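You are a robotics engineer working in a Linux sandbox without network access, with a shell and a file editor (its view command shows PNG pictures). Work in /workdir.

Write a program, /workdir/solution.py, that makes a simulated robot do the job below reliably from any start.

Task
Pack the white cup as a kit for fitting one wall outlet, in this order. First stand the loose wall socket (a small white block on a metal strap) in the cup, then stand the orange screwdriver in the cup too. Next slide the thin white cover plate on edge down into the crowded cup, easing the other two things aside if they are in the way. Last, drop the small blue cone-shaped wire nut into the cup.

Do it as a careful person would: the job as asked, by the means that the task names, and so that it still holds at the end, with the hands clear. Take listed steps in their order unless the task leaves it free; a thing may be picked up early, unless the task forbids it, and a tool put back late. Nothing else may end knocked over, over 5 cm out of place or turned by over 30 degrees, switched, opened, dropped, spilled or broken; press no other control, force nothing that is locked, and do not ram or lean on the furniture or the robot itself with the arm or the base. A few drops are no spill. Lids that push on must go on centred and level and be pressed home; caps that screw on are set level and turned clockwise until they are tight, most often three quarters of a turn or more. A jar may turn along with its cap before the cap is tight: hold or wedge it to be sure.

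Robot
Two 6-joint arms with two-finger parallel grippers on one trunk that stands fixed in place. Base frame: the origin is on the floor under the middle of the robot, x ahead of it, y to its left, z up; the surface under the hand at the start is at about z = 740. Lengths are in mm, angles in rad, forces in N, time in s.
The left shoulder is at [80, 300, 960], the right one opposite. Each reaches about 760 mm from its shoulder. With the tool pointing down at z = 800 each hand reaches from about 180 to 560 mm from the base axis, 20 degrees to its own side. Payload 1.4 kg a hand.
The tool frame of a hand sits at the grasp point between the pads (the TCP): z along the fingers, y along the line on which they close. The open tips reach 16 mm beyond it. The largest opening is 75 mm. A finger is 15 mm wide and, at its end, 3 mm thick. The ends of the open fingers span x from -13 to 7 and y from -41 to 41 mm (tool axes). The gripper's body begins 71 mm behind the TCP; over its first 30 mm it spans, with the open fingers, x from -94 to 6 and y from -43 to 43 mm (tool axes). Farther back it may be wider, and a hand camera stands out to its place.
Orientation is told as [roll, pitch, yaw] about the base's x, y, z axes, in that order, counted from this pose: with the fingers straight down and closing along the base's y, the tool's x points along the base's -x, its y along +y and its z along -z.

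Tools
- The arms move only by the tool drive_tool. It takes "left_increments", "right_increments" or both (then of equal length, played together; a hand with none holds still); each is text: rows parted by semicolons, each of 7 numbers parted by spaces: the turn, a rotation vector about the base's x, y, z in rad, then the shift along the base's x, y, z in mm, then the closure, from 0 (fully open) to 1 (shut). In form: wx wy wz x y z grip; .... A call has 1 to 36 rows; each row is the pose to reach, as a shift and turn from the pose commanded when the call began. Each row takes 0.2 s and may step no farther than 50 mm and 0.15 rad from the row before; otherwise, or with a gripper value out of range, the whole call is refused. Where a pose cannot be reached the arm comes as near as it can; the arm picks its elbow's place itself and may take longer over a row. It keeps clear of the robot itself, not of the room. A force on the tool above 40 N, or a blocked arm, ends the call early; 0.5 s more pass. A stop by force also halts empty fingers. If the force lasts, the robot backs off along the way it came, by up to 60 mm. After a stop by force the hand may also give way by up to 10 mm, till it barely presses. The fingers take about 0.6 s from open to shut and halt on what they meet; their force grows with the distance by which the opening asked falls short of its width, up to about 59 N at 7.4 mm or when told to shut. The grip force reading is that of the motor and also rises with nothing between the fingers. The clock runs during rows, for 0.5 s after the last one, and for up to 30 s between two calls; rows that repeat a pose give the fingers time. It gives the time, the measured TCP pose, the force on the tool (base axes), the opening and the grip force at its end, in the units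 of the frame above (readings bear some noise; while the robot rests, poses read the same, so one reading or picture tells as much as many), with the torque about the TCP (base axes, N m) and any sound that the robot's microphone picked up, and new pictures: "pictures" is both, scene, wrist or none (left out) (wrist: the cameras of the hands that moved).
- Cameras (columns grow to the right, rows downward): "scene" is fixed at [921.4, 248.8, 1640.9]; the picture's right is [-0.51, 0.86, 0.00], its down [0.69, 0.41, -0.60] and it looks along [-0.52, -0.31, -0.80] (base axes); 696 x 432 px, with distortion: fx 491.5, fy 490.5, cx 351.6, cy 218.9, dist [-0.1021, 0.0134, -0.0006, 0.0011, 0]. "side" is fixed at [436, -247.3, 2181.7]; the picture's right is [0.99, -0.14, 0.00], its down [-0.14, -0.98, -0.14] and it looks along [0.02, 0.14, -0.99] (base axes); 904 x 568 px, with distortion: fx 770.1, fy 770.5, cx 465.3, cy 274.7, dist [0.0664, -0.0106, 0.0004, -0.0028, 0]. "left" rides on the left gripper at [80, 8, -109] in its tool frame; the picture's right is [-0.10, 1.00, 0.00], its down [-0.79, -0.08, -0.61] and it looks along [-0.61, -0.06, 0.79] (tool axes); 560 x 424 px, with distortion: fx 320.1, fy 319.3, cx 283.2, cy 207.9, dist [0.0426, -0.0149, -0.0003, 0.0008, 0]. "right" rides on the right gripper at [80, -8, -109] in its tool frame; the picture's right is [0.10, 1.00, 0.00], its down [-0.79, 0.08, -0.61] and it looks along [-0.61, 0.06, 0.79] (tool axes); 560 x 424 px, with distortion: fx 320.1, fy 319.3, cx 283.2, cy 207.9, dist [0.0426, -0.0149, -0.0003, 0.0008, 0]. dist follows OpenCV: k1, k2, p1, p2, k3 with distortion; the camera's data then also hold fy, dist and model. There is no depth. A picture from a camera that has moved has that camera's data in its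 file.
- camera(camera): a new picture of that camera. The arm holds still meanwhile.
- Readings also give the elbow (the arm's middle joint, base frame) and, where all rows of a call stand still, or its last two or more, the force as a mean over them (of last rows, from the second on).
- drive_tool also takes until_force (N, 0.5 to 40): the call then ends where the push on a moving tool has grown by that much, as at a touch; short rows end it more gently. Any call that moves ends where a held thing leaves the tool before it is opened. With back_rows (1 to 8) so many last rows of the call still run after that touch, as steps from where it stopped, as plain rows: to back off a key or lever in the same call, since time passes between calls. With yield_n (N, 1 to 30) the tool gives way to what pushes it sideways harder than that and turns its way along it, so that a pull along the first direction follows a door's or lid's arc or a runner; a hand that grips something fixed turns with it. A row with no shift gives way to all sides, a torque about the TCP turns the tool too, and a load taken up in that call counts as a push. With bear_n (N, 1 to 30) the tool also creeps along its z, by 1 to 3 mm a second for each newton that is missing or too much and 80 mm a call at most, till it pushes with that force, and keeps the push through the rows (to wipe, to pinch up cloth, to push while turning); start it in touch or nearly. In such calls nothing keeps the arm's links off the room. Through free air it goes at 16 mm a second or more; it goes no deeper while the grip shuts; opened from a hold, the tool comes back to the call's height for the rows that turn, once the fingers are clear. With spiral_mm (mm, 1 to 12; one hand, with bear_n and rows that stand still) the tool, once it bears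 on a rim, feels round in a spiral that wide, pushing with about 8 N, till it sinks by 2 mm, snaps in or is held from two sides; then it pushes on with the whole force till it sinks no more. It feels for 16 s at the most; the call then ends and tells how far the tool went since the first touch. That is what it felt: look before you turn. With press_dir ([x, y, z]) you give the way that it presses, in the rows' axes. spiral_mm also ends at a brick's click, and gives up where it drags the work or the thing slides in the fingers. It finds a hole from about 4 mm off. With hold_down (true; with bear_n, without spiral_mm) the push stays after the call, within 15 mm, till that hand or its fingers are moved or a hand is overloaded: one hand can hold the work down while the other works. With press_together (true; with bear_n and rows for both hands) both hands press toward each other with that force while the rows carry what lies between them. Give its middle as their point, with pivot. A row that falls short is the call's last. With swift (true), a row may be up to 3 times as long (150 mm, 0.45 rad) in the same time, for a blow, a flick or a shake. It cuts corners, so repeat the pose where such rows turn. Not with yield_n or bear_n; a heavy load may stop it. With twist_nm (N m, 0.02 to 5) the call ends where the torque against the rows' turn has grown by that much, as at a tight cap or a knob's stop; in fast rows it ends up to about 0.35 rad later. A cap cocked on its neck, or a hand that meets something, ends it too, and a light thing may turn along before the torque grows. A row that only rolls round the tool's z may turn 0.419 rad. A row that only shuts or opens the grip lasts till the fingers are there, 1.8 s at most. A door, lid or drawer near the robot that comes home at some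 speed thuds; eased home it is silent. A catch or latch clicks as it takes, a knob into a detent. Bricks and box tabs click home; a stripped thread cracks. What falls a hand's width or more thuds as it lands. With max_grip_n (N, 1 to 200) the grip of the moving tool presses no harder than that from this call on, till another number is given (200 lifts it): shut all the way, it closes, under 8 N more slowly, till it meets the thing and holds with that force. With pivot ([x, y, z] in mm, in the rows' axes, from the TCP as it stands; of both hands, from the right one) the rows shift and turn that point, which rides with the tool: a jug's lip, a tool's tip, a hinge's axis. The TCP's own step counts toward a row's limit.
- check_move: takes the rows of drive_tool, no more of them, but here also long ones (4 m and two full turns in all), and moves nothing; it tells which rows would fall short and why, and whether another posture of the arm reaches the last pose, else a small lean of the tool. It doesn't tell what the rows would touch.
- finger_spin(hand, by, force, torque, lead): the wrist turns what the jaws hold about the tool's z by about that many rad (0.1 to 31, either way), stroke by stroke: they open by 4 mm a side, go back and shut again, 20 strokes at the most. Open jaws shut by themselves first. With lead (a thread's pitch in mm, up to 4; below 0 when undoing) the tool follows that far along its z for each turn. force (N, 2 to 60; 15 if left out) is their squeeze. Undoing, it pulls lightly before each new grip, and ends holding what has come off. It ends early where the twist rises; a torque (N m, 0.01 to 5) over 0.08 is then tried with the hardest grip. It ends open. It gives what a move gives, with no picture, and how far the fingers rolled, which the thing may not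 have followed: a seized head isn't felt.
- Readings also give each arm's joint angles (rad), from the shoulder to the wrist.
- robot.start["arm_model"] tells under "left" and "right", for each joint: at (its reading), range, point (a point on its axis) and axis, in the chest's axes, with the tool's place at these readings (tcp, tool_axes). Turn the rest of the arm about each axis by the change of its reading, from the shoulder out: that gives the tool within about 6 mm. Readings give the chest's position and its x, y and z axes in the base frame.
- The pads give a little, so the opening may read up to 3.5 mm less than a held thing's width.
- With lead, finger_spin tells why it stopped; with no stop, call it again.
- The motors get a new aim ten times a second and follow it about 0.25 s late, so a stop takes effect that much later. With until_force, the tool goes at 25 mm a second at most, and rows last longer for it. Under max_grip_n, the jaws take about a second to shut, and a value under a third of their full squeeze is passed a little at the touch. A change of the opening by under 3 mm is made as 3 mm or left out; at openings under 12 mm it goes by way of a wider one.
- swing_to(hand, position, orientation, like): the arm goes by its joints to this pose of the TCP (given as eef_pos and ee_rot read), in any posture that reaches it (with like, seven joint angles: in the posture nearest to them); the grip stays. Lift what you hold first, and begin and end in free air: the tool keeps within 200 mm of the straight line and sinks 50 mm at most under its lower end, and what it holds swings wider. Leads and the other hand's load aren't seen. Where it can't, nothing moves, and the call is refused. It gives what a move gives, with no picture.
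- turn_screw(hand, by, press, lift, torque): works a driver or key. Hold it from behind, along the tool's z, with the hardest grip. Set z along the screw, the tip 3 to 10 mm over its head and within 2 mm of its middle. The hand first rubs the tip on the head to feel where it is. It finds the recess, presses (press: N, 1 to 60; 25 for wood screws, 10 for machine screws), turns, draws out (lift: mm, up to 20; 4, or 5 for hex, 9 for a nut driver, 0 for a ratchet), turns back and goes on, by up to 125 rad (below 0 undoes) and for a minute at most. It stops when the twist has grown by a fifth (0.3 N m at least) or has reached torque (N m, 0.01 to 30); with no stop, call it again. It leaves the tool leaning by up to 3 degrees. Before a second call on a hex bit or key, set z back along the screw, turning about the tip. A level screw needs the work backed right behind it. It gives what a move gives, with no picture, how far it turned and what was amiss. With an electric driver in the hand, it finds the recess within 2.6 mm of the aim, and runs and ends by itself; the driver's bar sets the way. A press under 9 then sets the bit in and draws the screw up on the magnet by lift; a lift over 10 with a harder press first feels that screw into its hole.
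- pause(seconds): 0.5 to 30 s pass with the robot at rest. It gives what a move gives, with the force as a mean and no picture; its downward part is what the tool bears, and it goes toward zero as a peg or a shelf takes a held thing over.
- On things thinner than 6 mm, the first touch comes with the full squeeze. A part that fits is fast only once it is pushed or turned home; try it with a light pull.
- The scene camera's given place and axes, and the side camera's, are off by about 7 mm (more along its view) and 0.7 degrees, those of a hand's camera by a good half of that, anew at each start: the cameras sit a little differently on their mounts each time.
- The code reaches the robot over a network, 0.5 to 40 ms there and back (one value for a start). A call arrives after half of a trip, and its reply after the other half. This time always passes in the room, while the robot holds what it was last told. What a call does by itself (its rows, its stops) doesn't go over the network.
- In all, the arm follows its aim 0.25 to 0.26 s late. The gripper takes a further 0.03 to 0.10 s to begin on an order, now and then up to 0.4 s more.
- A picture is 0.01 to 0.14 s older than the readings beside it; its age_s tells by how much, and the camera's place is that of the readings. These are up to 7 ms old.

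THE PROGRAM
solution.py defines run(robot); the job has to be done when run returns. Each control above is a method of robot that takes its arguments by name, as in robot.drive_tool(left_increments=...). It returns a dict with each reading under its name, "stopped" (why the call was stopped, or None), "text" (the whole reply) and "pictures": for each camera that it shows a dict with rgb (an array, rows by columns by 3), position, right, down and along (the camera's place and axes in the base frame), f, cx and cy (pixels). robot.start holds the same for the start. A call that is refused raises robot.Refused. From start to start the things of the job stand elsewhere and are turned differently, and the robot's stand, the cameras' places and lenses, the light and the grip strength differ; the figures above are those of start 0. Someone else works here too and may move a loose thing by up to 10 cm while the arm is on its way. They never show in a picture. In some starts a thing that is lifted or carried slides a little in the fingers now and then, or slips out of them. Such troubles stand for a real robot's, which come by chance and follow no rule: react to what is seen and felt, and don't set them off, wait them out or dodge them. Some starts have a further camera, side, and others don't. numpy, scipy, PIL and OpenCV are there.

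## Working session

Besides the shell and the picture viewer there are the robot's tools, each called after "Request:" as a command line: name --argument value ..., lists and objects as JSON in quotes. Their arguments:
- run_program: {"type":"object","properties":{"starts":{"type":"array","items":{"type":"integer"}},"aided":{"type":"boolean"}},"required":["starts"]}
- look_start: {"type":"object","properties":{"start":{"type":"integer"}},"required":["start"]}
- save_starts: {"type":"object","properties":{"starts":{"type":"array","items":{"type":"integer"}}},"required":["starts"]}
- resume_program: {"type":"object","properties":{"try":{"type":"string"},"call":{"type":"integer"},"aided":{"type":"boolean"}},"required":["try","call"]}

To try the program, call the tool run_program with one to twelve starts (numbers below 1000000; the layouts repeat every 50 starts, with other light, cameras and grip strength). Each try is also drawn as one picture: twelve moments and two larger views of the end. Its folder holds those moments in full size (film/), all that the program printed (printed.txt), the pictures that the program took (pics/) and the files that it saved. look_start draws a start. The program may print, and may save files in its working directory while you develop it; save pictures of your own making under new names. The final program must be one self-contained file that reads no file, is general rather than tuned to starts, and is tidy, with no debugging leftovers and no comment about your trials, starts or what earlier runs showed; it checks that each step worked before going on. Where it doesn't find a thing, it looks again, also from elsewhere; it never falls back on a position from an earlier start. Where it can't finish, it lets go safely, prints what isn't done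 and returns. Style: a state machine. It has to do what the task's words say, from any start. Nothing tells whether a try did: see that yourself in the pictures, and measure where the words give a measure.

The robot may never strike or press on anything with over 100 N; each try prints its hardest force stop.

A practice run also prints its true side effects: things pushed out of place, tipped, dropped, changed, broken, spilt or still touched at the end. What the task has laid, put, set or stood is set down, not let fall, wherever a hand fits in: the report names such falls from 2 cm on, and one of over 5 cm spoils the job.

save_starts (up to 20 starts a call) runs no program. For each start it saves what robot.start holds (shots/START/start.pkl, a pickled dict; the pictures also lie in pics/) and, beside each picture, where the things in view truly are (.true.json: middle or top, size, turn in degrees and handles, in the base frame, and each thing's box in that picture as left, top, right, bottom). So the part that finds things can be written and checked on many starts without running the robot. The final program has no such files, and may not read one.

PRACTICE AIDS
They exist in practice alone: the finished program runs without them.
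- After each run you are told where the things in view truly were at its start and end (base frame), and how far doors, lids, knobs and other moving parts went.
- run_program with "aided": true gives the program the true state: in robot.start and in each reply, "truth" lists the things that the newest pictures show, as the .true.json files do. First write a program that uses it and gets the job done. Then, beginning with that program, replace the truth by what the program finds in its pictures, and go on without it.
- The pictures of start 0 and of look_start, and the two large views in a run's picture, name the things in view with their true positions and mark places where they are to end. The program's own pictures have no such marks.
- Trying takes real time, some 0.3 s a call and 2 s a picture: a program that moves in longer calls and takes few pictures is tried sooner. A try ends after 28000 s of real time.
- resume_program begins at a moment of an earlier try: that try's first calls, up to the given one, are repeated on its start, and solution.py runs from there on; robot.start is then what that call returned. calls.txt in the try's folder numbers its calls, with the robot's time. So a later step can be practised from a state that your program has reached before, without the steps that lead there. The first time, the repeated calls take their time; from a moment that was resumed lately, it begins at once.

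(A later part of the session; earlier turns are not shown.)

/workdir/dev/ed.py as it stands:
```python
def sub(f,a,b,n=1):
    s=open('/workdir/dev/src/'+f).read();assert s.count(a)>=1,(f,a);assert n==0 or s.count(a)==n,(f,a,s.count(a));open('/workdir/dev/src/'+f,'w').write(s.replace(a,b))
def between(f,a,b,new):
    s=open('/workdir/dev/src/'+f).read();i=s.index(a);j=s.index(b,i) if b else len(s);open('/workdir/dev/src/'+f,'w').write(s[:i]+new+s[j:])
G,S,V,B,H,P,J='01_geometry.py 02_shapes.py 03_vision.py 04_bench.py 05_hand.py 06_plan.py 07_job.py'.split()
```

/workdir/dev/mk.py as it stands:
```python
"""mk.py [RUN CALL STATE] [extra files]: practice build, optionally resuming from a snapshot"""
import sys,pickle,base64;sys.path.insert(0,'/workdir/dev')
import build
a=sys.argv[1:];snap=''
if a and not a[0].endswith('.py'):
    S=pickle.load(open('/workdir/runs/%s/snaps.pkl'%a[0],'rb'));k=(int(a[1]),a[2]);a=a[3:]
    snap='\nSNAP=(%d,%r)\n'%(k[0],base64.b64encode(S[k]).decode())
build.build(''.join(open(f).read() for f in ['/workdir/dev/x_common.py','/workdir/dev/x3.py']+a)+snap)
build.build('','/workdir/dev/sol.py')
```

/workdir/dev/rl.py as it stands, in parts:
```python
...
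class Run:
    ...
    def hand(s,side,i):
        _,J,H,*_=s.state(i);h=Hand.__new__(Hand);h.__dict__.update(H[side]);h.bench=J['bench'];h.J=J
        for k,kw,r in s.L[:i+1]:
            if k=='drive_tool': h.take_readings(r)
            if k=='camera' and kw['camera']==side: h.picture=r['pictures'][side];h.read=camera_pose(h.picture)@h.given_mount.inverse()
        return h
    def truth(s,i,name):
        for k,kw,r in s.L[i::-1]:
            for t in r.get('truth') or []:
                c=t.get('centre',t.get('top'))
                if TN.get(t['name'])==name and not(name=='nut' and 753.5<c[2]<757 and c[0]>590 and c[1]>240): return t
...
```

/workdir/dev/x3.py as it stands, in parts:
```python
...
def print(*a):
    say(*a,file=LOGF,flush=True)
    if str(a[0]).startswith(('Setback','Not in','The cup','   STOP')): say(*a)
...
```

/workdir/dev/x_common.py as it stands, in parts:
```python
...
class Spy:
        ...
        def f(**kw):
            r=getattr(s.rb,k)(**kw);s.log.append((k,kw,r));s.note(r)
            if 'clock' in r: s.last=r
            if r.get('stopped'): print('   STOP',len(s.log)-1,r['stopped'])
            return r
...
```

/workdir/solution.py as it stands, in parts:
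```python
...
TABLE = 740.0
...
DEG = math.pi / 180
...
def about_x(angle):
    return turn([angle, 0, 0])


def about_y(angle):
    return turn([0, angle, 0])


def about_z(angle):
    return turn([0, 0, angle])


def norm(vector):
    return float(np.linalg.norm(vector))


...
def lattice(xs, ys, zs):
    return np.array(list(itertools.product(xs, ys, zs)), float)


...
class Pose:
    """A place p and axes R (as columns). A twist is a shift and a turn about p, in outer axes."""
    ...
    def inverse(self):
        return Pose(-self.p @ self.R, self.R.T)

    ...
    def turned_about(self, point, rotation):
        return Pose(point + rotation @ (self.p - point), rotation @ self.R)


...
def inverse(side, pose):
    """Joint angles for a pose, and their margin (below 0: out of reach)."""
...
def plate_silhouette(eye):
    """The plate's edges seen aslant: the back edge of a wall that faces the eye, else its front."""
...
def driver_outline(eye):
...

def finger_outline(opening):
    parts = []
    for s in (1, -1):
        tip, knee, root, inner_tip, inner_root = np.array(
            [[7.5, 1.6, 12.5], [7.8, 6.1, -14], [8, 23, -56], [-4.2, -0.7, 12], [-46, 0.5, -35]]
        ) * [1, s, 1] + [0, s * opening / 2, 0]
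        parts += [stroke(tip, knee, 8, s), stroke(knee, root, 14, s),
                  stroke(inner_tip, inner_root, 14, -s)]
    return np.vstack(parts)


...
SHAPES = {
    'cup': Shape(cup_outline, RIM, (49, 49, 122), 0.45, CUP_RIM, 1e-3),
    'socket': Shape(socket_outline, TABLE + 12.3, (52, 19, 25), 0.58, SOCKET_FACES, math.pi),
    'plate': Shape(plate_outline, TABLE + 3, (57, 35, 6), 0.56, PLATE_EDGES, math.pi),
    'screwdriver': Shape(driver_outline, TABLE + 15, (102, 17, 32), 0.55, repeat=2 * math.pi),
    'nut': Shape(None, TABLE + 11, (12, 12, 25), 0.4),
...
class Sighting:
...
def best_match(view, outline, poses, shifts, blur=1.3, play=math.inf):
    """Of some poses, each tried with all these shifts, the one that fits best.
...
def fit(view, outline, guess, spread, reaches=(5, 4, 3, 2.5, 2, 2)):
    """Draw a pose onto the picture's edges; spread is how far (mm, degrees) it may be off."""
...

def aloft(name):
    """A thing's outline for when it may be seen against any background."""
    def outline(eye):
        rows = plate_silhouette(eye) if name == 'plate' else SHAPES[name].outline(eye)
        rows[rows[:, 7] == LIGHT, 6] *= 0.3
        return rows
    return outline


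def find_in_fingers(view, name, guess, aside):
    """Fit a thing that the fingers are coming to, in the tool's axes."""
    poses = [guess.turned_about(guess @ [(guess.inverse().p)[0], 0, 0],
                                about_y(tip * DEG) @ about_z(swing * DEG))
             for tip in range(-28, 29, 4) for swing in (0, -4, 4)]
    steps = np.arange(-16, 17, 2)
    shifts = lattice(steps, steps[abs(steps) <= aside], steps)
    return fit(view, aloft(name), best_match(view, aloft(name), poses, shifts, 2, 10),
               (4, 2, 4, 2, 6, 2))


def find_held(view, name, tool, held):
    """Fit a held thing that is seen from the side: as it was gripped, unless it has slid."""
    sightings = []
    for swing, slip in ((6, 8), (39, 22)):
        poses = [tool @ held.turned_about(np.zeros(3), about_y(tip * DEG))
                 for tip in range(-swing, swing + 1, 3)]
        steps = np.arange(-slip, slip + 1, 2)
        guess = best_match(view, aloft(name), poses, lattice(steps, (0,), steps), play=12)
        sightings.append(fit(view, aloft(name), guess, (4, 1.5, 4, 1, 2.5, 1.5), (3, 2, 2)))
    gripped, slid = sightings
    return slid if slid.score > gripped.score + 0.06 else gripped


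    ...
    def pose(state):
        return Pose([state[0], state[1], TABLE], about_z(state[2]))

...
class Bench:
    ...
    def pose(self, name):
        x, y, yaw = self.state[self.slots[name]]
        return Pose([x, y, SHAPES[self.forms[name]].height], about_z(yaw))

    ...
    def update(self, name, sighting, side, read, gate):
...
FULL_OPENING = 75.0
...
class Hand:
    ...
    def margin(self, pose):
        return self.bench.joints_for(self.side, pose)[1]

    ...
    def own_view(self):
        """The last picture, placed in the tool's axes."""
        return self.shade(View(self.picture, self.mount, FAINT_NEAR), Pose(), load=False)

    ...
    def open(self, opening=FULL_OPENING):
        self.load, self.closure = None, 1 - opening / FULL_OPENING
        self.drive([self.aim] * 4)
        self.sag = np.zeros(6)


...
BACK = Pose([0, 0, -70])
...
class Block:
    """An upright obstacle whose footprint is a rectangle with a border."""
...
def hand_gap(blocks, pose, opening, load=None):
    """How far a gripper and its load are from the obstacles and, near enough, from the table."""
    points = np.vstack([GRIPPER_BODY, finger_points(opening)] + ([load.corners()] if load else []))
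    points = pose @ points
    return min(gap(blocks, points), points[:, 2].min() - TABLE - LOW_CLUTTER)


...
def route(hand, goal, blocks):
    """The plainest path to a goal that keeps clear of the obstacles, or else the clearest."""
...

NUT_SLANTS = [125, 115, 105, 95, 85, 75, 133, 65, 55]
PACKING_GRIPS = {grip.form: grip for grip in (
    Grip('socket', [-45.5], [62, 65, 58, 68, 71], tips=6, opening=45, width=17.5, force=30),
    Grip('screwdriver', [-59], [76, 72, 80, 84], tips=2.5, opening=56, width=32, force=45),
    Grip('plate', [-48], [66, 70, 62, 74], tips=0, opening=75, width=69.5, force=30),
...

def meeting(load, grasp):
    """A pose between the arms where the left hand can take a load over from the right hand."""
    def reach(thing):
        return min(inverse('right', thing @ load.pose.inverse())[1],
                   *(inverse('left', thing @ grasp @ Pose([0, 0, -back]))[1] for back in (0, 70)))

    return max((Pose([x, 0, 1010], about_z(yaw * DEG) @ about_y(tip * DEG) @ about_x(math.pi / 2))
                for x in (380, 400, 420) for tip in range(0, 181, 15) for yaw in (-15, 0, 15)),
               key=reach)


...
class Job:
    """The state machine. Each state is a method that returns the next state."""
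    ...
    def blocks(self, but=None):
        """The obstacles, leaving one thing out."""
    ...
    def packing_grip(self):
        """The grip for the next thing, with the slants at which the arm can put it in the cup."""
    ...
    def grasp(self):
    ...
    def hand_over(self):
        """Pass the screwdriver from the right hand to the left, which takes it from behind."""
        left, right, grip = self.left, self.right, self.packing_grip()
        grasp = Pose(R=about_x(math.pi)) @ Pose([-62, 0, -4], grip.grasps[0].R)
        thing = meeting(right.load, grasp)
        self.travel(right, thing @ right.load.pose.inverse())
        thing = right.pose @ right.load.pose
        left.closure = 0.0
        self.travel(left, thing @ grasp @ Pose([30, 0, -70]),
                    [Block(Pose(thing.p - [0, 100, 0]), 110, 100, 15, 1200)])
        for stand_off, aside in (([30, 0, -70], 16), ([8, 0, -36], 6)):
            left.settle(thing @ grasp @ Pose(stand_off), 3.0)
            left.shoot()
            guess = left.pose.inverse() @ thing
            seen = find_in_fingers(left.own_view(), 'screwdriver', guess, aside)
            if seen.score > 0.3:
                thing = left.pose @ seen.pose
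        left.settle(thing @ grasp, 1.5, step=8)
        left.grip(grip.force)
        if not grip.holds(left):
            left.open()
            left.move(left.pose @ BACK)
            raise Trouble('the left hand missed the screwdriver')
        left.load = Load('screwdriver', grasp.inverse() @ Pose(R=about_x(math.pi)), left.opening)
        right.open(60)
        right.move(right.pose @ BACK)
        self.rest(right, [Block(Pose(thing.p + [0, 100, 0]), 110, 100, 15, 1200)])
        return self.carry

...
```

```bash
cd /workdir; cat dev/t_ho.py; cat dev/x3.py; grep -n "meet\|gripped" runs/062_start7441/trace.txt | head -12; cat dev/x_common.py
```

```text
import sys,pickle;sys.path.insert(0,'/workdir/dev')
exec(open('dev/sol.py').read());exec(open('dev/x_common.py').read())
run=sys.argv[1];L=pickle.load(open(run+'/log.pkl','rb'));S=pickle.load(open(run+'/snaps.pkl','rb'))
k=[k for k in S if k[1]=='hand_over'][0];_,J,H,*_=loads(S[k]);b=J['bench']
def rd(r,s):
    a,p,y=r[s+'_ee_rot'];return b.true_pose(s,Pose(r[s+'_eef_pos'],about_z(y)@about_y(p)@about_x(a)@FINGERS_DOWN))
print(b.state[:20]*np.r_[[57]*6,[1]*4,[57]*6,[1]*4])
for i in range(k[0]-3,k[0]+20):
    kk,kw,r=L[i];T=[t for t in r.get('truth') or [] if 'screwdriver' in t['name']]
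    if 'left_eef_pos' in r: last=r
    s=''
    if T: c=np.array(T[0]['centre']);s='%s yaw %s tilt %s inL %s inR %s'%(c,T[0]['yaw'],T[0].get('tilt'),rd(last,'left').inverse()@c,rd(last,'right').inverse()@c)
    print(i,kk[:5],[k[0] for k in kw if 'incr' in k],rd(last,'left').p,rd(last,'right').p,last['left_opening'],last['right_opening'],s)
print([t for t in L[49][2]['truth'] if 'screwdriver' in t['name']])

STATES='begin follow_cup find_cup locate choose approach grasp shift hand_over carry align stand_socket stand_screwdriver slide_plate ease_aside drop_nut inspect recover finish survey'.split()
LOGF=open('trace.txt','w');say=print
def print(*a):
    say(*a,file=LOGF,flush=True)
    if str(a[0]).startswith(('Setback','Not in','The cup','   STOP')): say(*a)
class TJob(Job):
    def run(s):
        spy=s.robot
        for k in [k for k in dir(Job) if k in STATES]:
            def w(f=getattr(s,k),k=k):
                print('%3d %5.0fs %s %s'%(len(spy.log)-1+spy.base,spy.last.get('clock',0),k,s.todo[0] if s.todo else ''));spy.snap(s,k);return f()
            setattr(s,k,w)
        o=s.bench.observe
        def obs(name,seen,side,read):
            pre=seen.pose.p-s.bench.pose(name).p;ok=o(name,seen,side,read)
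            print('      #%d see %s %.2f/%.2f'%(len(spy.log)-1,seen.form,seen.score,seen.share),'' if ok else 'REJECTED','pre',pre,'err',(s.bench.pose(name).p-spy.T[name].p)[:2] if name in spy.T else '');return ok
        s.bench.observe=obs
        if hasattr(s,'first'): s.begin=getattr(s,s.__dict__.pop('first'))
        Job.run(s)
    def sight(s,hand,name,radius,*a):
        ok=Job.sight(s,hand,name,radius,*a)
        if not ok:
            view=a[0](hand.view()) if a else hand.view()
            e=s.bench.pose(name);print('      #%d MISS'%(len(s.robot.log)-1),name,radius,['%.2f %s'%(x.score,x.form) for x in s.sightings(view,name,np.array([e.p[:2]-radius,e.p[:2]+radius]),e)[:2]])
        return ok
    def incup(s,*names):
        spy=s.robot
        if not spy.raw: return ''
        c=spy.raw['cup'];C=Pose([*spy.T['cup'].p[:2],FLOOR],about_z(s.facing));out='cup err %s %s'%((s.cup_frame().inverse()@C.p*-1)[:2],'z%d'%c['top'][2] if c.get('top',[0,0,744])[2]>744 else '')
        for n in names:
            t=spy.raw[n];c=C.inverse()@np.array(t.get('centre',t.get('top')));out+=' | %s %s t%s'%(n[:3],c.round().astype(int),t.get('tilt'))
            if n=='screwdriver' and t.get('handles'): d=C.inverse()@np.array(t['handles'][0]);out+=' h%s b%.0f'%(d.round().astype(int),math.degrees(bearing(d-c)))
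        return out
    def inhand(s,h,name,P):
        t=s.robot.raw.get(name);o='est c %s slant %.1f'%(P.p,math.degrees(math.atan2(P.R[0,0],P.R[2,0])))
        if t:
            c=h.pose.inverse()@np.array(t.get('centre',t.get('top')));o+=' TRUE c %s'%c
            if name=='screwdriver' and t.get('handles'): d=c-h.pose.inverse()@np.array(t['handles'][0]);o+=' slant %.1f'%math.degrees(math.atan2(d[0],d[2]))
            else: o+=' tilt %s est %.0f'%(t.get('tilt'),math.degrees(math.acos((h.pose@P).R[2,2])))
        return o
    def trace(s,tag,*a):
        spy=s.robot;n='      #%d '%(len(spy.log)-1)+tag
        if tag=='load':
            t=a[0].load.pose.twist_to(a[1].pose);print(n,'%.2f/%.2f still %.2f'%(a[1].score,a[1].share,a[2].score),t[:3],np.degrees(t[3:]),s.inhand(a[0],a[0].load.name,a[1].pose))
        elif tag=='meet':
            t=a[2].twist_to(a[1].pose);print(n,'%.2f/%.2f'%(a[1].score,a[1].share),t[:3],np.degrees(t[3:]),s.inhand(a[0],'screwdriver',a[1].pose))
        elif tag=='watch':
            t=(a[2]@a[0].load.pose).twist_to(a[1].pose);C=a[1].pose
            print(n,'%.2f/%.2f'%(a[1].score,a[1].share),t[:3],np.degrees(t[3:]),'mid',C.p,'lean %.1f'%math.degrees(-C.R[0,0]),s.incup(a[0].load.name))
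        elif tag=='choose': print(n,'%.2f'%a[0],s.pick and (s.pick.side,s.pick.grasp.p.round(),round(math.degrees(math.acos(s.pick.grasp.R[0,2])))),s.spot and s.spot.p)
        elif tag in('at grasp','shifted'): print(n,'off',a[1].R.T@(a[0].pose.p-a[1].p),'z %.1f'%(a[0].pose.p-a[1].p)[2],spy.last[a[0].side+'_ft_force'])
        elif tag=='gripped': print(n,a[0].opening,spy.last[a[0].side+'_finger_force'])
        elif tag=='inspect': print(n,a[1] and '%.2f/%.2f mid %s lean %s'%(a[1].score,a[1].share,a[1].pose.p.round(),np.degrees(-a[1].pose.R[:2,0]).round()),s.incup(*[m for m in ORDER if m not in s.todo[1:]][::-1]))
        elif tag=='note': print(n,*a)
        else:
            h=a[0];L=h.load;C=s.cup_frame().inverse()@h.pose@L.pose
            print(n,'foot',(C@FOOT[L.name]).round().astype(int),'mid',C.p.round().astype(int),s.incup(*[m for m in ORDER if m not in s.todo[1:]][::-1]))
def run(robot):
    spy=Spy(robot)
    try: (restore(TJob,spy) if SNAP else TJob(spy)).run()
    except Exception:
        import traceback;print(traceback.format_exc());raise
    finally: spy.save()
15:      #19 gripped 17.1 26.0
38:      #49 gripped 25.8 41.7
51:      #63 gripped 26.2 41.3
66:      #77 gripped 26.0 41.3
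68:      #85 meet 0.42/0.83 [-2.7  0.6 12.5] [0.2 1.4 0.4] est c [31.4 -0.7 90.5] slant 81.2 TRUE c [ 41.3 -12.1  87.1] slant 81.4
69:      #91 meet 0.55/0.81 [-9.  -3.  19.4] [-0.  -8.7 -0.1] est c [46.3 -6.  64.1] slant 71.4 TRUE c [ 65.2 -14.4  41.6] slant 80.2
70:      #97 gripped 27.0 43.0
74:      #108 meet 0.42/0.83 [-3.8 -0.4 15.6] [0.1 0.1 0.2] est c [30.7 -2.5 93.1] slant 80.0 TRUE c [ 41.2 -12.1  87.2] slant 80.8
75:      #111 meet 0.53/0.81 [-8.5 -1.3 17.6] [-0.1 -7.5  0.3] est c [45.6 -1.  61.7] slant 72.4 TRUE c [64.6 -9.4 38.3] slant 80.6
76:      #117 gripped 26.8 41.8
80:      #128 meet 0.43/0.83 [-2.9 -1.7 16.4] [ 0.1 -0.9  0.6] est c [29.  -3.2 92.6] slant 78.9 TRUE c [ 38.9 -11.4  86.6] slant 79.7
81:      #132 meet 0.56/0.81 [-8.  -0.2 14.9] [-0.1 -7.   0.3] est c [47.2 -1.9 58.8] slant 72.9 TRUE c [ 64.9 -10.1  37.6] slant 80.7

import re

# ===== practice only =====
import pickle, os
np.set_printoptions(precision=1, suppress=True, linewidth=200)
TN={'wash cup':'cup','brush cup':'cup','unfitted wall receptacle':'socket','cross screwdriver':'screwdriver','outlet cover plate':'plate','wire nut':'nut'}
import io
class PK(pickle.Pickler):
    def persistent_id(s,o): return o.__name__ if isinstance(o,type) and globals().get(o.__name__) is o else None
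class UP_(pickle.Unpickler):
    def persistent_load(s,n): return globals()[n]
def dumps(o): f=io.BytesIO();PK(f).dump(o);return f.getvalue()
def loads(b):
    o=UP_(io.BytesIO(b)).load();J=o[1];[h.setdefault('missed',[]) for h in o[2].values()];J.setdefault('misses',0);J.setdefault('lost_at',np.zeros(3))
    if not hasattr(J['bench'],'forms'): J['bench'].forms={n:n for n in FORMS};J['hints']={}
    if J['pick'] and not hasattr(J['pick'].grip,'form'): J['pick'].grip.form=J['pick'].grip.name;J['pick'].grip.roll=0
    return o
class Spy:
    def __init__(s,robot):
        s.rb=robot;s.start=robot.start;s.Refused=robot.Refused;s.log=[('start',{},robot.start)];s.T={};s.raw={};s.note(robot.start);s.last=robot.start
    def note(s,r):
        for t in r.get('truth') or []:
            if t['name'] not in TN: continue
            c=t.get('centre',t.get('top'));n=TN[t['name']]
            if n=='nut' and 753.5<c[2]<757 and c[0]>590 and c[1]>240 and t.get('tilt',0)<2: continue
            s.raw[n]=t;s.T[n]=Pose([c[0],c[1],RIM if n=='cup' else c[2]],about_z((t['yaw']+(90 if n in('plate','socket') else 0))*DEG))
    def __getattr__(s,k):
        def f(**kw):
            r=getattr(s.rb,k)(**kw);s.log.append((k,kw,r));s.note(r)
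            if 'clock' in r: s.last=r
            if r.get('stopped'): print('   STOP',len(s.log)-1,r['stopped'])
            return r
        return f
    def tell(s,tag,*names):
        s.camera(camera='side' if 'side' in s.start['pictures'] else 'scene')
        if not s.raw: return
        for n in names:
            t=s.raw[n];c=np.array(t.get('centre',t.get('top')))
            print('   T',tag,n,c if n=='cup' else c-np.r_[s.T['cup'].p[:2],0],'yaw',t['yaw'],'tilt',t.get('tilt'),t.get('foot_top_z'))
    snaps={}
    def snap(s,job,k):
        H={n:{a:b for a,b in h.__dict__.items() if a not in('robot','picture')} for n,h in job.hands.items()}
        J={a:b for a,b in job.__dict__.items() if a not in('robot','hands','left','right') and not callable(b)}
        o=job.bench.__dict__.pop('observe',None)
        s.snaps[len(s.log)-1+s.base,k]=dumps((k,J,H,s.T,s.raw,{n:{a:(b.shape if a=='rgb' else b) for a,b in h.picture.items()} for n,h in job.hands.items()},list(s.start['pictures'])))
        if o: job.bench.observe=o
    base=0
    def save(s): pickle.dump(s.log,open('log.pkl','wb'));pickle.dump(s.snaps,open('snaps.pkl','wb'))

SNAP=None
def restore(cls,spy):
    import base64
    spy.base,data=SNAP;k,J,H,spy.T,spy.raw,P,cams=loads(base64.b64decode(data))
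    job=cls.__new__(cls);job.__dict__.update(J);job.robot=spy;job.hands={};spy.start=dict(spy.start,pictures=dict.fromkeys(cams))
    for n,d in H.items():
        h=job.hands[n]=Hand.__new__(Hand);h.__dict__.update(d);h.robot=spy;h.picture=dict(P[n],rgb=np.zeros(P[n]['rgb'],np.uint8))
    job.left,job.right=job.hands['left'],job.hands['right'];job.first=k
    return job
```

```bash
cd /workdir; python3 - <<'E'
exec(open('dev/ed.py').read())
sub(S,'''def finger_outline(opening):''','''def slim_driver_outline(eye):
    """The screwdriver as seen along the two flats of its handle."""
    rows = driver_outline(eye)
    rows[:, 1] = np.clip(rows[:, 1], -14, 14)
    return rows


def finger_outline(opening):''')
sub(V,'''def aloft(name):
    """A thing's outline for when it may be seen against any background."""
    def outline(eye):
        rows = plate_silhouette(eye) if name == 'plate' else SHAPES[name].outline(eye)
''','''def aloft(name, slim=False):
    """A thing's outline for when it may be seen against any background."""
    drawn = (plate_silhouette if name == 'plate' else slim_driver_outline if slim
             else SHAPES[name].outline)

    def outline(eye):
        rows = drawn(eye)
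''')
between(V,'def find_in_fingers','def find_held','''def find_in_fingers(view, guess, aside):
    """Fit the screwdriver that the fingers are coming to, in the tool's axes."""
    poses = [guess.turned_about(guess @ [(guess.inverse().p)[0], 0, 0],
                                about_y(tip * DEG) @ about_z(swing * DEG))
             for tip in range(-28, 29, 4) for swing in (0, -4, 4)]
    steps = np.arange(-16, 17, 2)
    shifts = lattice(steps, steps[abs(steps) <= aside], steps)
    wide, slim = (fit(view, outline, best_match(view, outline, poses, shifts, 2, 10),
                      (4, 2, 4, 2, 6, 2))
                  for outline in (aloft('screwdriver'), aloft('screwdriver', slim=True)))
    find_in_fingers.both = wide, slim
    return slim if slim.score > wide.score + 0.03 else wide


''')
sub(J,"find_in_fingers(left.own_view(), 'screwdriver', guess, aside)","find_in_fingers(left.own_view(), guess, aside)")
E
python3 dev/mk.py; cp dev/final_057.py solution.py
cat > dev/t_ho2.py <<'E'
exec(open('/workdir/dev/rl.py').read())
import glob
from multiprocessing import Pool
def one(run):
    try: R=Run(run)
    except Exception: return ''
    out=''
    calls=R.calls('meet')[:2]
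    if len(calls)<2 or not R.truth(calls[0],'screwdriver'): return ''
    thing=None
    for c,aside in zip(calls,(16,6)):
        L=R.hand('left',c);Rr=R.hand('right',c)
        if Rr.load is None: return ''
        if thing is None: thing=Rr.pose@Rr.load.pose
        g=L.pose.inverse()@thing
        seen=find_in_fingers(L.own_view(),g,aside)
        t=R.truth(c,'screwdriver');T=L.pose.inverse()@np.array(t['centre'])
        w,s=find_in_fingers.both
        pt=lambda P:P@[-62,0,0]
        out+=' | w %.2f z%+3.0f s %.2f z%+3.0f'%(w.score,(pt(w.pose)-pt(g))[2],s.score,(pt(s.pose)-pt(g))[2])
        if seen.score>.3: thing=L.pose@seen.pose
    return run+out
runs=[f.split('/')[-2] for f in sorted(glob.glob('/workdir/runs/0[3-6]*/log.pkl'))]
with Pool(4) as p:
    for o in p.imap(one,runs[-50:]):
        if o: print(o,flush=True)
E
nproc; time python3 dev/t_ho2.py
```

```text
2
037_start1037 | w 0.66 z +6 s 0.47 z +4 | w 0.58 z -4 s 0.41 z -8
037_start2000 | w 0.51 z+10 s 0.45 z+11 | w 0.54 z +0 s 0.40 z +1
037_start2003 | w 0.49 z +3 s 0.42 z +3 | w 0.58 z -3 s 0.41 z -5
037_start2006 | w 0.45 z+10 s 0.39 z+10 | w 0.50 z -2 s 0.42 z -2
037_start2009 | w 0.49 z +3 s 0.38 z -0 | w 0.54 z -2 s 0.42 z -1
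037_start2012 | w 0.71 z +6 s 0.51 z -1 | w 0.59 z -1 s 0.37 z-21
037_start2015 | w 0.65 z+12 s 0.46 z +5 | w 0.61 z -1 s 0.38 z -4
037_start2018 | w 0.47 z+19 s 0.36 z +1 | w 0.56 z -8 s 0.38 z -8
037_start2021 | w 0.64 z+10 s 0.49 z -0 | w 0.57 z -3 s 0.40 z -6
037_start2024 | w 0.39 z +7 s 0.37 z+12 | w 0.54 z +2 s 0.36 z -1
037_start2027 | w 0.50 z +5 s 0.43 z +5 | w 0.52 z -1 s 0.37 z -2
037_start2030 | w 0.47 z +7 s 0.44 z+10 | w 0.55 z +4 s 0.41 z +4
038_start3002 | w 0.46 z +2 s 0.41 z +6 | w 0.56 z +2 s 0.40 z +1
038_start3005 | w 0.44 z +7 s 0.39 z +9 | w 0.53 z +0 s 0.38 z +1
038_start3008 | w 0.50 z +6 s 0.42 z +4 | w 0.57 z -3 s 0.39 z -6
038_start3011 | w 0.63 z+10 s 0.50 z -0 | w 0.58 z -4 s 0.41 z -5
038_start3014 | w 0.46 z+10 s 0.40 z +8 | w 0.54 z -1 s 0.43 z -3
038_start3017 | w 0.48 z +6 s 0.40 z +3 | w 0.54 z -1 s 0.44 z -4
038_start3020 | w 0.66 z +7 s 0.47 z +2 | w 0.58 z -2 s 0.39 z -5
038_start3023 | w 0.67 z +4 s 0.54 z +5 | w 0.54 z +1 s 0.42 z +2
038_start3026 | w 0.48 z +9 s 0.42 z -6 | w 0.55 z -5 s 0.40 z -7
038_start3032 | w 0.61 z+19 s 0.45 z+14 | w 0.57 z +1 s 0.39 z -5
038_start3035 | w 0.48 z -8 s 0.34 z +3 | w 0.57 z +2 s 0.43 z +1
041_start40 | w 0.65 z +1 s 0.47 z -1 | w 0.58 z -1 s 0.41 z -2
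041_start45 | w 0.41 z +8 s 0.38 z +9 | w 0.55 z +0 s 0.36 z -0
048_start40 | w 0.66 z +0 s 0.46 z -2 | w 0.58 z +1 s 0.41 z -1
048_start4000 | w 0.45 z+14 s 0.42 z +1 | w 0.53 z -2 s 0.39 z -4
048_start4027 | w 0.51 z +9 s 0.44 z+12 | w 0.53 z -0 s 0.38 z -2
048_start4033 | w 0.54 z+12 s 0.47 z+11 | w 0.55 z +6 s 0.39 z +4
048_start4040 | w 0.64 z +6 s 0.45 z +4 | w 0.56 z +0 s 0.39 z -3
048_start4041 | w 0.48 z+11 s 0.38 z +7 | w 0.52 z +2 s 0.44 z -1
048_start4042 | w 0.56 z+21 s 0.50 z +8 | w 0.48 z -2 s 0.38 z -6
048_start4043 | w 0.47 z+12 s 0.42 z+12 | w 0.57 z -1 s 0.40 z -3
048_start4045 | w 0.44 z +6 s 0.37 z+12 | w 0.57 z -1 s 0.36 z -0
048_start4047 | w 0.40 z+17 s 0.39 z+14 | w 0.54 z-10 s 0.39 z -9
048_start4049 | w 0.44 z +3 s 0.41 z +6 | w 0.49 z +1 s 0.43 z +3
050_start2000 | w 0.45 z +9 s 0.41 z +6 | w 0.54 z +1 s 0.39 z +1
050_start3008 | w 0.45 z +7 s 0.41 z+10 | w 0.56 z -0 s 0.41 z -4
050_start4004 | w 0.69 z +8 s 0.45 z +2 | w 0.63 z -4 s 0.44 z -6
050_start4035 | w 0.45 z -2 s 0.40 z +2 | w 0.52 z +4 s 0.38 z +1
050_start4040 | w 0.64 z +1 s 0.45 z -2 | w 0.58 z +0 s 0.40 z -2
055_start5613 | w 0.67 z +4 s 0.47 z -5 | w 0.60 z -5 s 0.43 z -7
055_start5826 | w 0.52 z +8 s 0.42 z +9 | w 0.54 z -1 s 0.41 z -4
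055_start6090 | w 0.66 z +1 s 0.48 z -2 | w 0.62 z -2 s 0.44 z -2
062_start7055 | w 0.47 z+12 s 0.42 z +6 | w 0.56 z -3 s 0.44 z -6
062_start7276 | w 0.50 z+10 s 0.41 z +6 | w 0.50 z -1 s 0.42 z -2
062_start7441 | w 0.42 z+17 s 0.45 z+16 | w 0.55 z +8 s 0.47 z +1multiprocessing.pool.RemoteTraceback: 
"""
Traceback (most recent call last):
  File "/workdir/dev/t_ho2.py", line 12, in one
    L=R.hand('left',c);Rr=R.hand('right',c)
  File "<string>", line 23, in hand
  File "<string>", line 21, in state
IndexError: list index out of range
"""

The above exception was the direct cause of the following exception:

Traceback (most recent call last):
  File "/workdir/dev/t_ho2.py", line 25, in <module>
    for o in p.imap(one,runs[-50:]):
             ~~~~~~^^^^^^^^^^^^^^^^
IndexError: list index out of range

real	1m53.094s
user	3m36.650s
sys	0m4.839s
```

```bash
cd /workdir; cp dev/src_057/* dev/src/; diff -r dev/src dev/src_057; python3 - <<'E'
exec(open('dev/ed.py').read())
sub(P,"opening=56, width=32, force=45),","opening=56, width=30.5, force=45,\n         slack=6),")
sub(P,"NUT_SLANTS = [125, 115, 105, 95, 85, 75, 133, 65, 55]","NUT_SLANTS = [125, 115, 105, 95, 85, 75, 133, 65, 55, 138]")
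between(P,"def meeting(load, grasp):",None,'''def meeting(hand, grasp, blocks, near_edge):
    """Where the left hand can take over the right hand's load, low and well over the table."""
    load = hand.load

    def worth(thing):
        tools = [('right', thing @ load.pose.inverse()), ('left', thing @ grasp),
                 ('left', thing @ grasp @ BACK)]
        least = min(inverse(side, tool)[1] for side, tool in tools) / 0.2
        if least > 0:
            least = min(least, hand_gap(blocks, tools[0][1], hand.opening, load) / 35,
                        *(hand_gap(blocks, tool, FULL_OPENING) / 35 for _, tool in tools[1:]))
        return min(least, 1) + 0.1 * least - norm(thing.p - best_place) / 400

    best_place = np.array([near_edge + 150, 0, TABLE + 170])
    places = best_place + lattice((0, -35, -70), (0, -50), (0, 35, 70, 105))
    return max((Pose(place, about_z(yaw * DEG) @ about_y(tip * DEG) @ about_x(math.pi / 2))
                for place in places for tip in range(0, 181, 15) for yaw in (-15, 0, 15)), key=worth)
''')
sub(J,"thing = meeting(right.load, grasp)","thing = meeting(right, grasp, self.blocks(), self.near_edge)")
E
python3 dev/mk.py; cp dev/final_057.py solution.py
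cat > dev/t_meet2.py <<'E'
exec(open('/workdir/dev/rl.py').read())
import glob,time
for f in sorted(glob.glob('/workdir/runs/0[3-6]*/log.pkl'))[-62:]:
    run=f.split('/')[-2]
    try: R=Run(run);k=[k for k in R.S if k[1]=='hand_over'][0]
    except Exception: continue
    L=R.hand('left',k[0]);H=R.hand('right',k[0]);j=Job.__new__(Job);j.__dict__.update(H.J);j.left=L;j.right=H;L.bench=H.bench=j.bench;j.hands={'left':L,'right':H}
    grip=j.packing_grip();grasp = Pose(R=about_x(math.pi)) @ Pose([-62, 0, -4], grip.grasps[0].R)
    t=time.time();th=meeting(H,grasp,j.blocks(),j.near_edge);t=time.time()-t
    tool=th@H.load.pose.inverse();path=route(H,tool,j.blocks());c=np.array([(p@H.load.pose)@[-45,0,0] for p in path])
    ta=th@grasp@Pose([30,0,-70])
    lp=route(L,ta,j.blocks()+[Block(Pose(th.p - [0, 100, 0]), 110, 100, 15, 1200)])
    print(run,'edge %d cup %d,%d'%(j.near_edge,*j.bench.pose('cup').p[:2]),'meet',th.p.round(),'x',th.R[:,0].round(2),'m %.2f %.2f %.2f'%(H.margin(tool),L.margin(th@grasp),L.margin(ta)),'gap %d %d'%(hand_gap(j.blocks(),tool,26,H.load),min(hand_gap(j.blocks(),p,75) for p in lp)),'path x %d..%d z %d'%(c[0,0]-j.near_edge,c[:,0].min()-j.near_edge,c[:,2].max()),len(path),'%.1fs'%t)
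E
python3 dev/t_meet2.py
```

```text
034_start31 edge 282 cup 578,266 meet [432.   0. 945.] x [ 1.   0.  -0.3] m 0.25 0.28 0.27 gap 106 22 path x 21..21 z 981 22 0.2s
035_start1001 edge 360 cup 624,89 meet [511.   0. 910.] x [ 0.7  0.  -0.7] m 0.23 0.59 0.40 gap 45 89 path x 106..102 z 941 29 0.4s
035_start1004 edge 241 cup 454,170 meet [392. -50. 980.] x [ 0.9 -0.2 -0.3] m 0.16 0.50 0.28 gap 140 58 path x 66..61 z 991 31 0.2s
035_start1007 edge 330 cup 649,89 meet [481.   0. 945.] x [ 1.   0.  -0.3] m 0.26 0.42 0.42 gap 61 99 path x 155..106 z 956 36 0.2s
035_start1010 edge 295 cup 586,116 meet [446.   0. 945.] x [ 1.   0.  -0.3] m 0.21 0.29 0.30 gap 72 81 path x 60..55 z 956 30 0.2s
035_start1013 edge 284 cup 481,350 meet [435.   0. 945.] x [ 1.   0.  -0.3] m 0.22 0.31 0.30 gap 64 37 path x 32..28 z 956 29 0.2s
035_start1016 edge 379 cup 608,357 meet [530.   0. 910.] x [ 1.   0.  -0.3] m 0.23 0.32 0.33 gap 93 51 path x 120..106 z 935 35 0.4s
035_start1019 edge 363 cup 677,50 meet [513.   0. 910.] x [ 0.7  0.  -0.7] m 0.22 0.49 0.29 gap 52 98 path x 33..29 z 942 29 0.4s
035_start1025 edge 281 cup 535,102 meet [432.   0. 910.] x [ 0.5  0.  -0.9] m 0.19 0.52 0.32 gap 46 72 path x 115..32 z 948 34 0.5s
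035_start1028 edge 315 cup 546,161 meet [466.   0. 910.] x [ 0.7  0.  -0.7] m 0.29 0.67 0.46 gap 61 42 path x 114..33 z 941 33 0.5s
035_start1034 edge 303 cup 543,220 meet [453.   0. 910.] x [ 0.5  0.  -0.9] m 0.29 0.60 0.40 gap 46 45 path x 63..63 z 1078 27 0.5s
037_start1037 edge 286 cup 515,111 meet [437.   0. 945.] x [ 1.   0.  -0.3] m 0.27 0.31 0.30 gap 60 40 path x 155..106 z 956 27 0.2s
037_start2000 edge 387 cup 690,-4 meet [538.   0. 910.] x [ 0.5  0.  -0.9] m 0.19 0.32 0.16 gap 46 89 path x 107..50 z 1078 32 0.4s
037_start2003 edge 305 cup 563,161 meet [456.   0. 910.] x [ 0.7  0.  -0.7] m 0.17 0.65 0.43 gap 61 52 path x 155..118 z 1071 24 0.5s
037_start2006 edge 336 cup 541,232 meet [486.   0. 910.] x [ 0.5  0.  -0.9] m 0.23 0.56 0.39 gap 46 26 path x 201..127 z 1078 31 0.5s
037_start2009 edge 245 cup 611,188 meet [396.   0. 910.] x [-0.3  0.  -1. ] m 0.22 0.39 0.25 gap 36 99 path x 157..157 z 1013 23 0.5s
037_start2012 edge 331 cup 642,240 meet [482.   0. 945.] x [ 1.   0.  -0.3] m 0.24 0.35 0.34 gap 100 82 path x 79..77 z 956 25 0.2s
037_start2015 edge 345 cup 608,231 meet [496.   0. 910.] x [ 1.   0.  -0.3] m 0.19 0.22 0.23 gap 72 43 path x 77..77 z 1051 23 0.2s
037_start2018 edge 285 cup 541,47 meet [436.   0. 910.] x [ 0.3  0.  -1. ] m 0.23 0.46 0.29 gap 36 85 path x 111..111 z 1013 22 0.5s
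037_start2021 edge 249 cup 587,-9 meet [400. -50. 980.] x [ 0.9 -0.2 -0.3] m 0.18 0.46 0.31 gap 88 121 path x 87..87 z 1121 23 0.2s
037_start2024 edge 387 cup 655,58 meet [538.   0. 910.] x [ 0.3  0.  -1. ] m 0.25 0.39 0.26 gap 36 95 path x 47..47 z 1013 21 0.4s
037_start2027 edge 281 cup 629,-124 meet [432.   0. 910.] x [ 0.5  0.  -0.9] m 0.13 0.45 0.23 gap 46 89 path x 157..127 z 1078 29 0.5s
037_start2030 edge 300 cup 607,154 meet [450.   0. 910.] x [ 0.5  0.  -0.9] m 0.22 0.57 0.37 gap 46 85 path x 56..-21 z 949 34 0.5s
038_start3002 edge 292 cup 616,129 meet [442.   0. 910.] x [ 0.5  0.  -0.9] m 0.27 0.62 0.42 gap 46 87 path x 161..127 z 1078 24 0.5s
038_start3005 edge 318 cup 584,69 meet [469.   0. 910.] x [ 0.5  0.  -0.9] m 0.31 0.54 0.35 gap 41 89 path x 111..30 z 948 33 0.4s
038_start3008 edge 382 cup 596,70 meet [533.   0. 910.] x [ 0.  0. -1.] m 0.27 0.37 0.27 gap 34 77 path x 99..99 z 1015 20 0.4s
038_start3011 edge 294 cup 657,131 meet [445.   0. 945.] x [ 1.   0.  -0.3] m 0.27 0.14 0.14 gap 107 108 path x 81..81 z 1086 22 0.2s
038_start3014 edge 351 cup 659,160 meet [502.   0. 910.] x [ 0.9  0.  -0.5] m 0.25 0.50 0.45 gap 74 81 path x 73..73 z 1062 32 0.5s
038_start3017 edge 271 cup 492,-8 meet [422.   0. 910.] x [-0.3  0.  -1. ] m 0.17 0.38 0.25 gap 33 75 path x 109..109 z 1013 22 0.5s
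038_start3020 edge 296 cup 630,130 meet [446.   0. 945.] x [ 1.   0.  -0.3] m 0.15 0.27 0.27 gap 103 85 path x 73..73 z 1086 24 0.2s
038_start3023 edge 235 cup 537,79 meet [ 386.  -50. 1015.] x [ 1.  -0.3  0. ] m 0.41 0.37 0.31 gap 135 81 path x 98..98 z 1145 21 0.2s
038_start3026 edge 329 cup 677,-37 meet [480.   0. 910.] x [ 0.7  0.  -0.7] m 0.19 0.51 0.31 gap 60 91 path x 180..118 z 1071 29 0.5s
038_start3032 edge 278 cup 617,-70 meet [428.   0. 945.] x [ 1.   0.  -0.3] m 0.18 0.14 0.13 gap 48 109 path x 89..85 z 956 30 0.2s
038_start3035 edge 407 cup 491,101 meet [557.   0. 910.] x [ 0.3  0.  -1. ] m 0.27 0.45 0.33 gap 36 52 path x 128..128 z 1013 22 0.3s
041_start40 edge 277 cup 654,-65 meet [427.   0. 945.] x [ 1.   0.  -0.3] m 0.21 0.25 0.26 gap 73 109 path x 64..60 z 956 30 0.2s
041_start45 edge 345 cup 665,88 meet [496.   0. 910.] x [ 0.9  0.  -0.5] m 0.28 0.45 0.42 gap 68 98 path x 60..56 z 940 30 0.4s
048_start40 edge 276 cup 651,-63 meet [426.   0. 945.] x [ 1.   0.  -0.3] m 0.22 0.27 0.28 gap 73 108 path x 64..60 z 956 30 0.2s
048_start4000 edge 420 cup 690,-3 meet [571.   0. 945.] x [1. 0. 0.] m 0.21 0.34 0.17 gap 63 107 path x 66..27 z 1075 41 0.4s
048_start4027 edge 281 cup 630,-129 meet [432.   0. 910.] x [ 0.5  0.  -0.9] m 0.17 0.45 0.23 gap 46 89 path x 157..127 z 1078 29 0.5s
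048_start4033 edge 429 cup 679,42 meet [509. -50. 980.] x [-1.  -0.3 -0. ] m 0.18 0.28 0.25 gap 101 57 path x 165..123 z 980 16 0.2s
048_start4040 edge 275 cup 654,-65 meet [425.   0. 945.] x [ 1.   0.  -0.3] m 0.20 0.23 0.25 gap 74 108 path x 140..106 z 956 31 0.2s
048_start4041 edge 339 cup 664,20 meet [490.   0. 910.] x [ 0.7  0.  -0.7] m 0.23 0.50 0.30 gap 52 100 path x 146..118 z 1071 29 0.4s
048_start4042 edge 358 cup 606,144 meet [509.   0. 910.] x [ 1.   0.  -0.3] m 0.24 0.29 0.30 gap 76 53 path x 175..92 z 933 34 0.4s
048_start4043 edge 280 cup 550,105 meet [431.   0. 910.] x [ 0.5  0.  -0.9] m 0.24 0.55 0.34 gap 46 81 path x 110..27 z 948 34 0.5s
048_start4045 edge 343 cup 659,91 meet [493.   0. 910.] x [ 0.7  0.  -0.7] m 0.29 0.58 0.38 gap 59 95 path x 65..61 z 941 30 0.4s
048_start4047 edge 251 cup 424,139 meet [402.   0. 910.] x [-0.3  0.  -1. ] m 0.25 0.36 0.23 gap 36 28 path x 129..129 z 1013 22 0.5s
048_start4049 edge 361 cup 652,66 meet [511.   0. 910.] x [ 0.5  0.  -0.9] m 0.24 0.55 0.38 gap 46 95 path x 141..127 z 1078 29 0.4s
050_start2000 edge 431 cup 689,-3 meet [582.   0. 945.] x [1. 0. 0.] m 0.20 0.35 0.19 gap 62 97 path x 44..43 z 1074 39 0.3s
050_start3008 edge 356 cup 600,69 meet [507.   0. 910.] x [-0.3  0.  -1. ] m 0.21 0.28 0.20 gap 36 75 path x 83..83 z 1013 20 0.4s
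050_start4004 edge 240 cup 451,170 meet [390. -50. 980.] x [ 0.9 -0.2 -0.3] m 0.16 0.49 0.27 gap 142 58 path x 67..63 z 991 31 0.2s
050_start4035 edge 386 cup 496,98 meet [536.   0. 910.] x [ 0.3  0.  -1. ] m 0.28 0.46 0.33 gap 36 50 path x 85..85 z 1013 20 0.4s
050_start4040 edge 276 cup 653,-65 meet [426.   0. 945.] x [ 1.   0.  -0.3] m 0.21 0.25 0.26 gap 75 109 path x 65..61 z 956 30 0.2s
055_start5613 edge 277 cup 479,350 meet [427.   0. 945.] x [ 1.   0.  -0.3] m 0.19 0.30 0.30 gap 90 41 path x 37..33 z 956 30 0.2s
055_start5826 edge 329 cup 675,-40 meet [480.   0. 910.] x [ 0.9  0.  -0.5] m 0.18 0.32 0.33 gap 63 92 path x 124..111 z 1062 29 0.5s
055_start6090 edge 279 cup 655,-63 meet [430.   0. 945.] x [ 1.   0.  -0.3] m 0.21 0.26 0.26 gap 73 109 path x 62..58 z 956 30 0.2s
062_start7055 edge 313 cup 602,62 meet [464.   0. 910.] x [ 0.5  0.  -0.9] m 0.30 0.54 0.35 gap 46 89 path x 131..127 z 948 30 0.5s
062_start7276 edge 327 cup 676,-41 meet [477.   0. 910.] x [ 0.9  0.  -0.5] m 0.19 0.32 0.33 gap 67 91 path x 126..111 z 1062 29 0.5s
062_start7441 edge 340 cup 662,21 meet [490.   0. 910.] x [ 0.7  0.  -0.7] m 0.23 0.49 0.30 gap 50 100 path x 153..118 z 1071 28 0.4s
066_start6090 edge 276 cup 651,-64 meet [427.   0. 945.] x [ 1.   0.  -0.3] m 0.23 0.26 0.26 gap 71 52 path x 26..26 z 982 22 0.2s
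```

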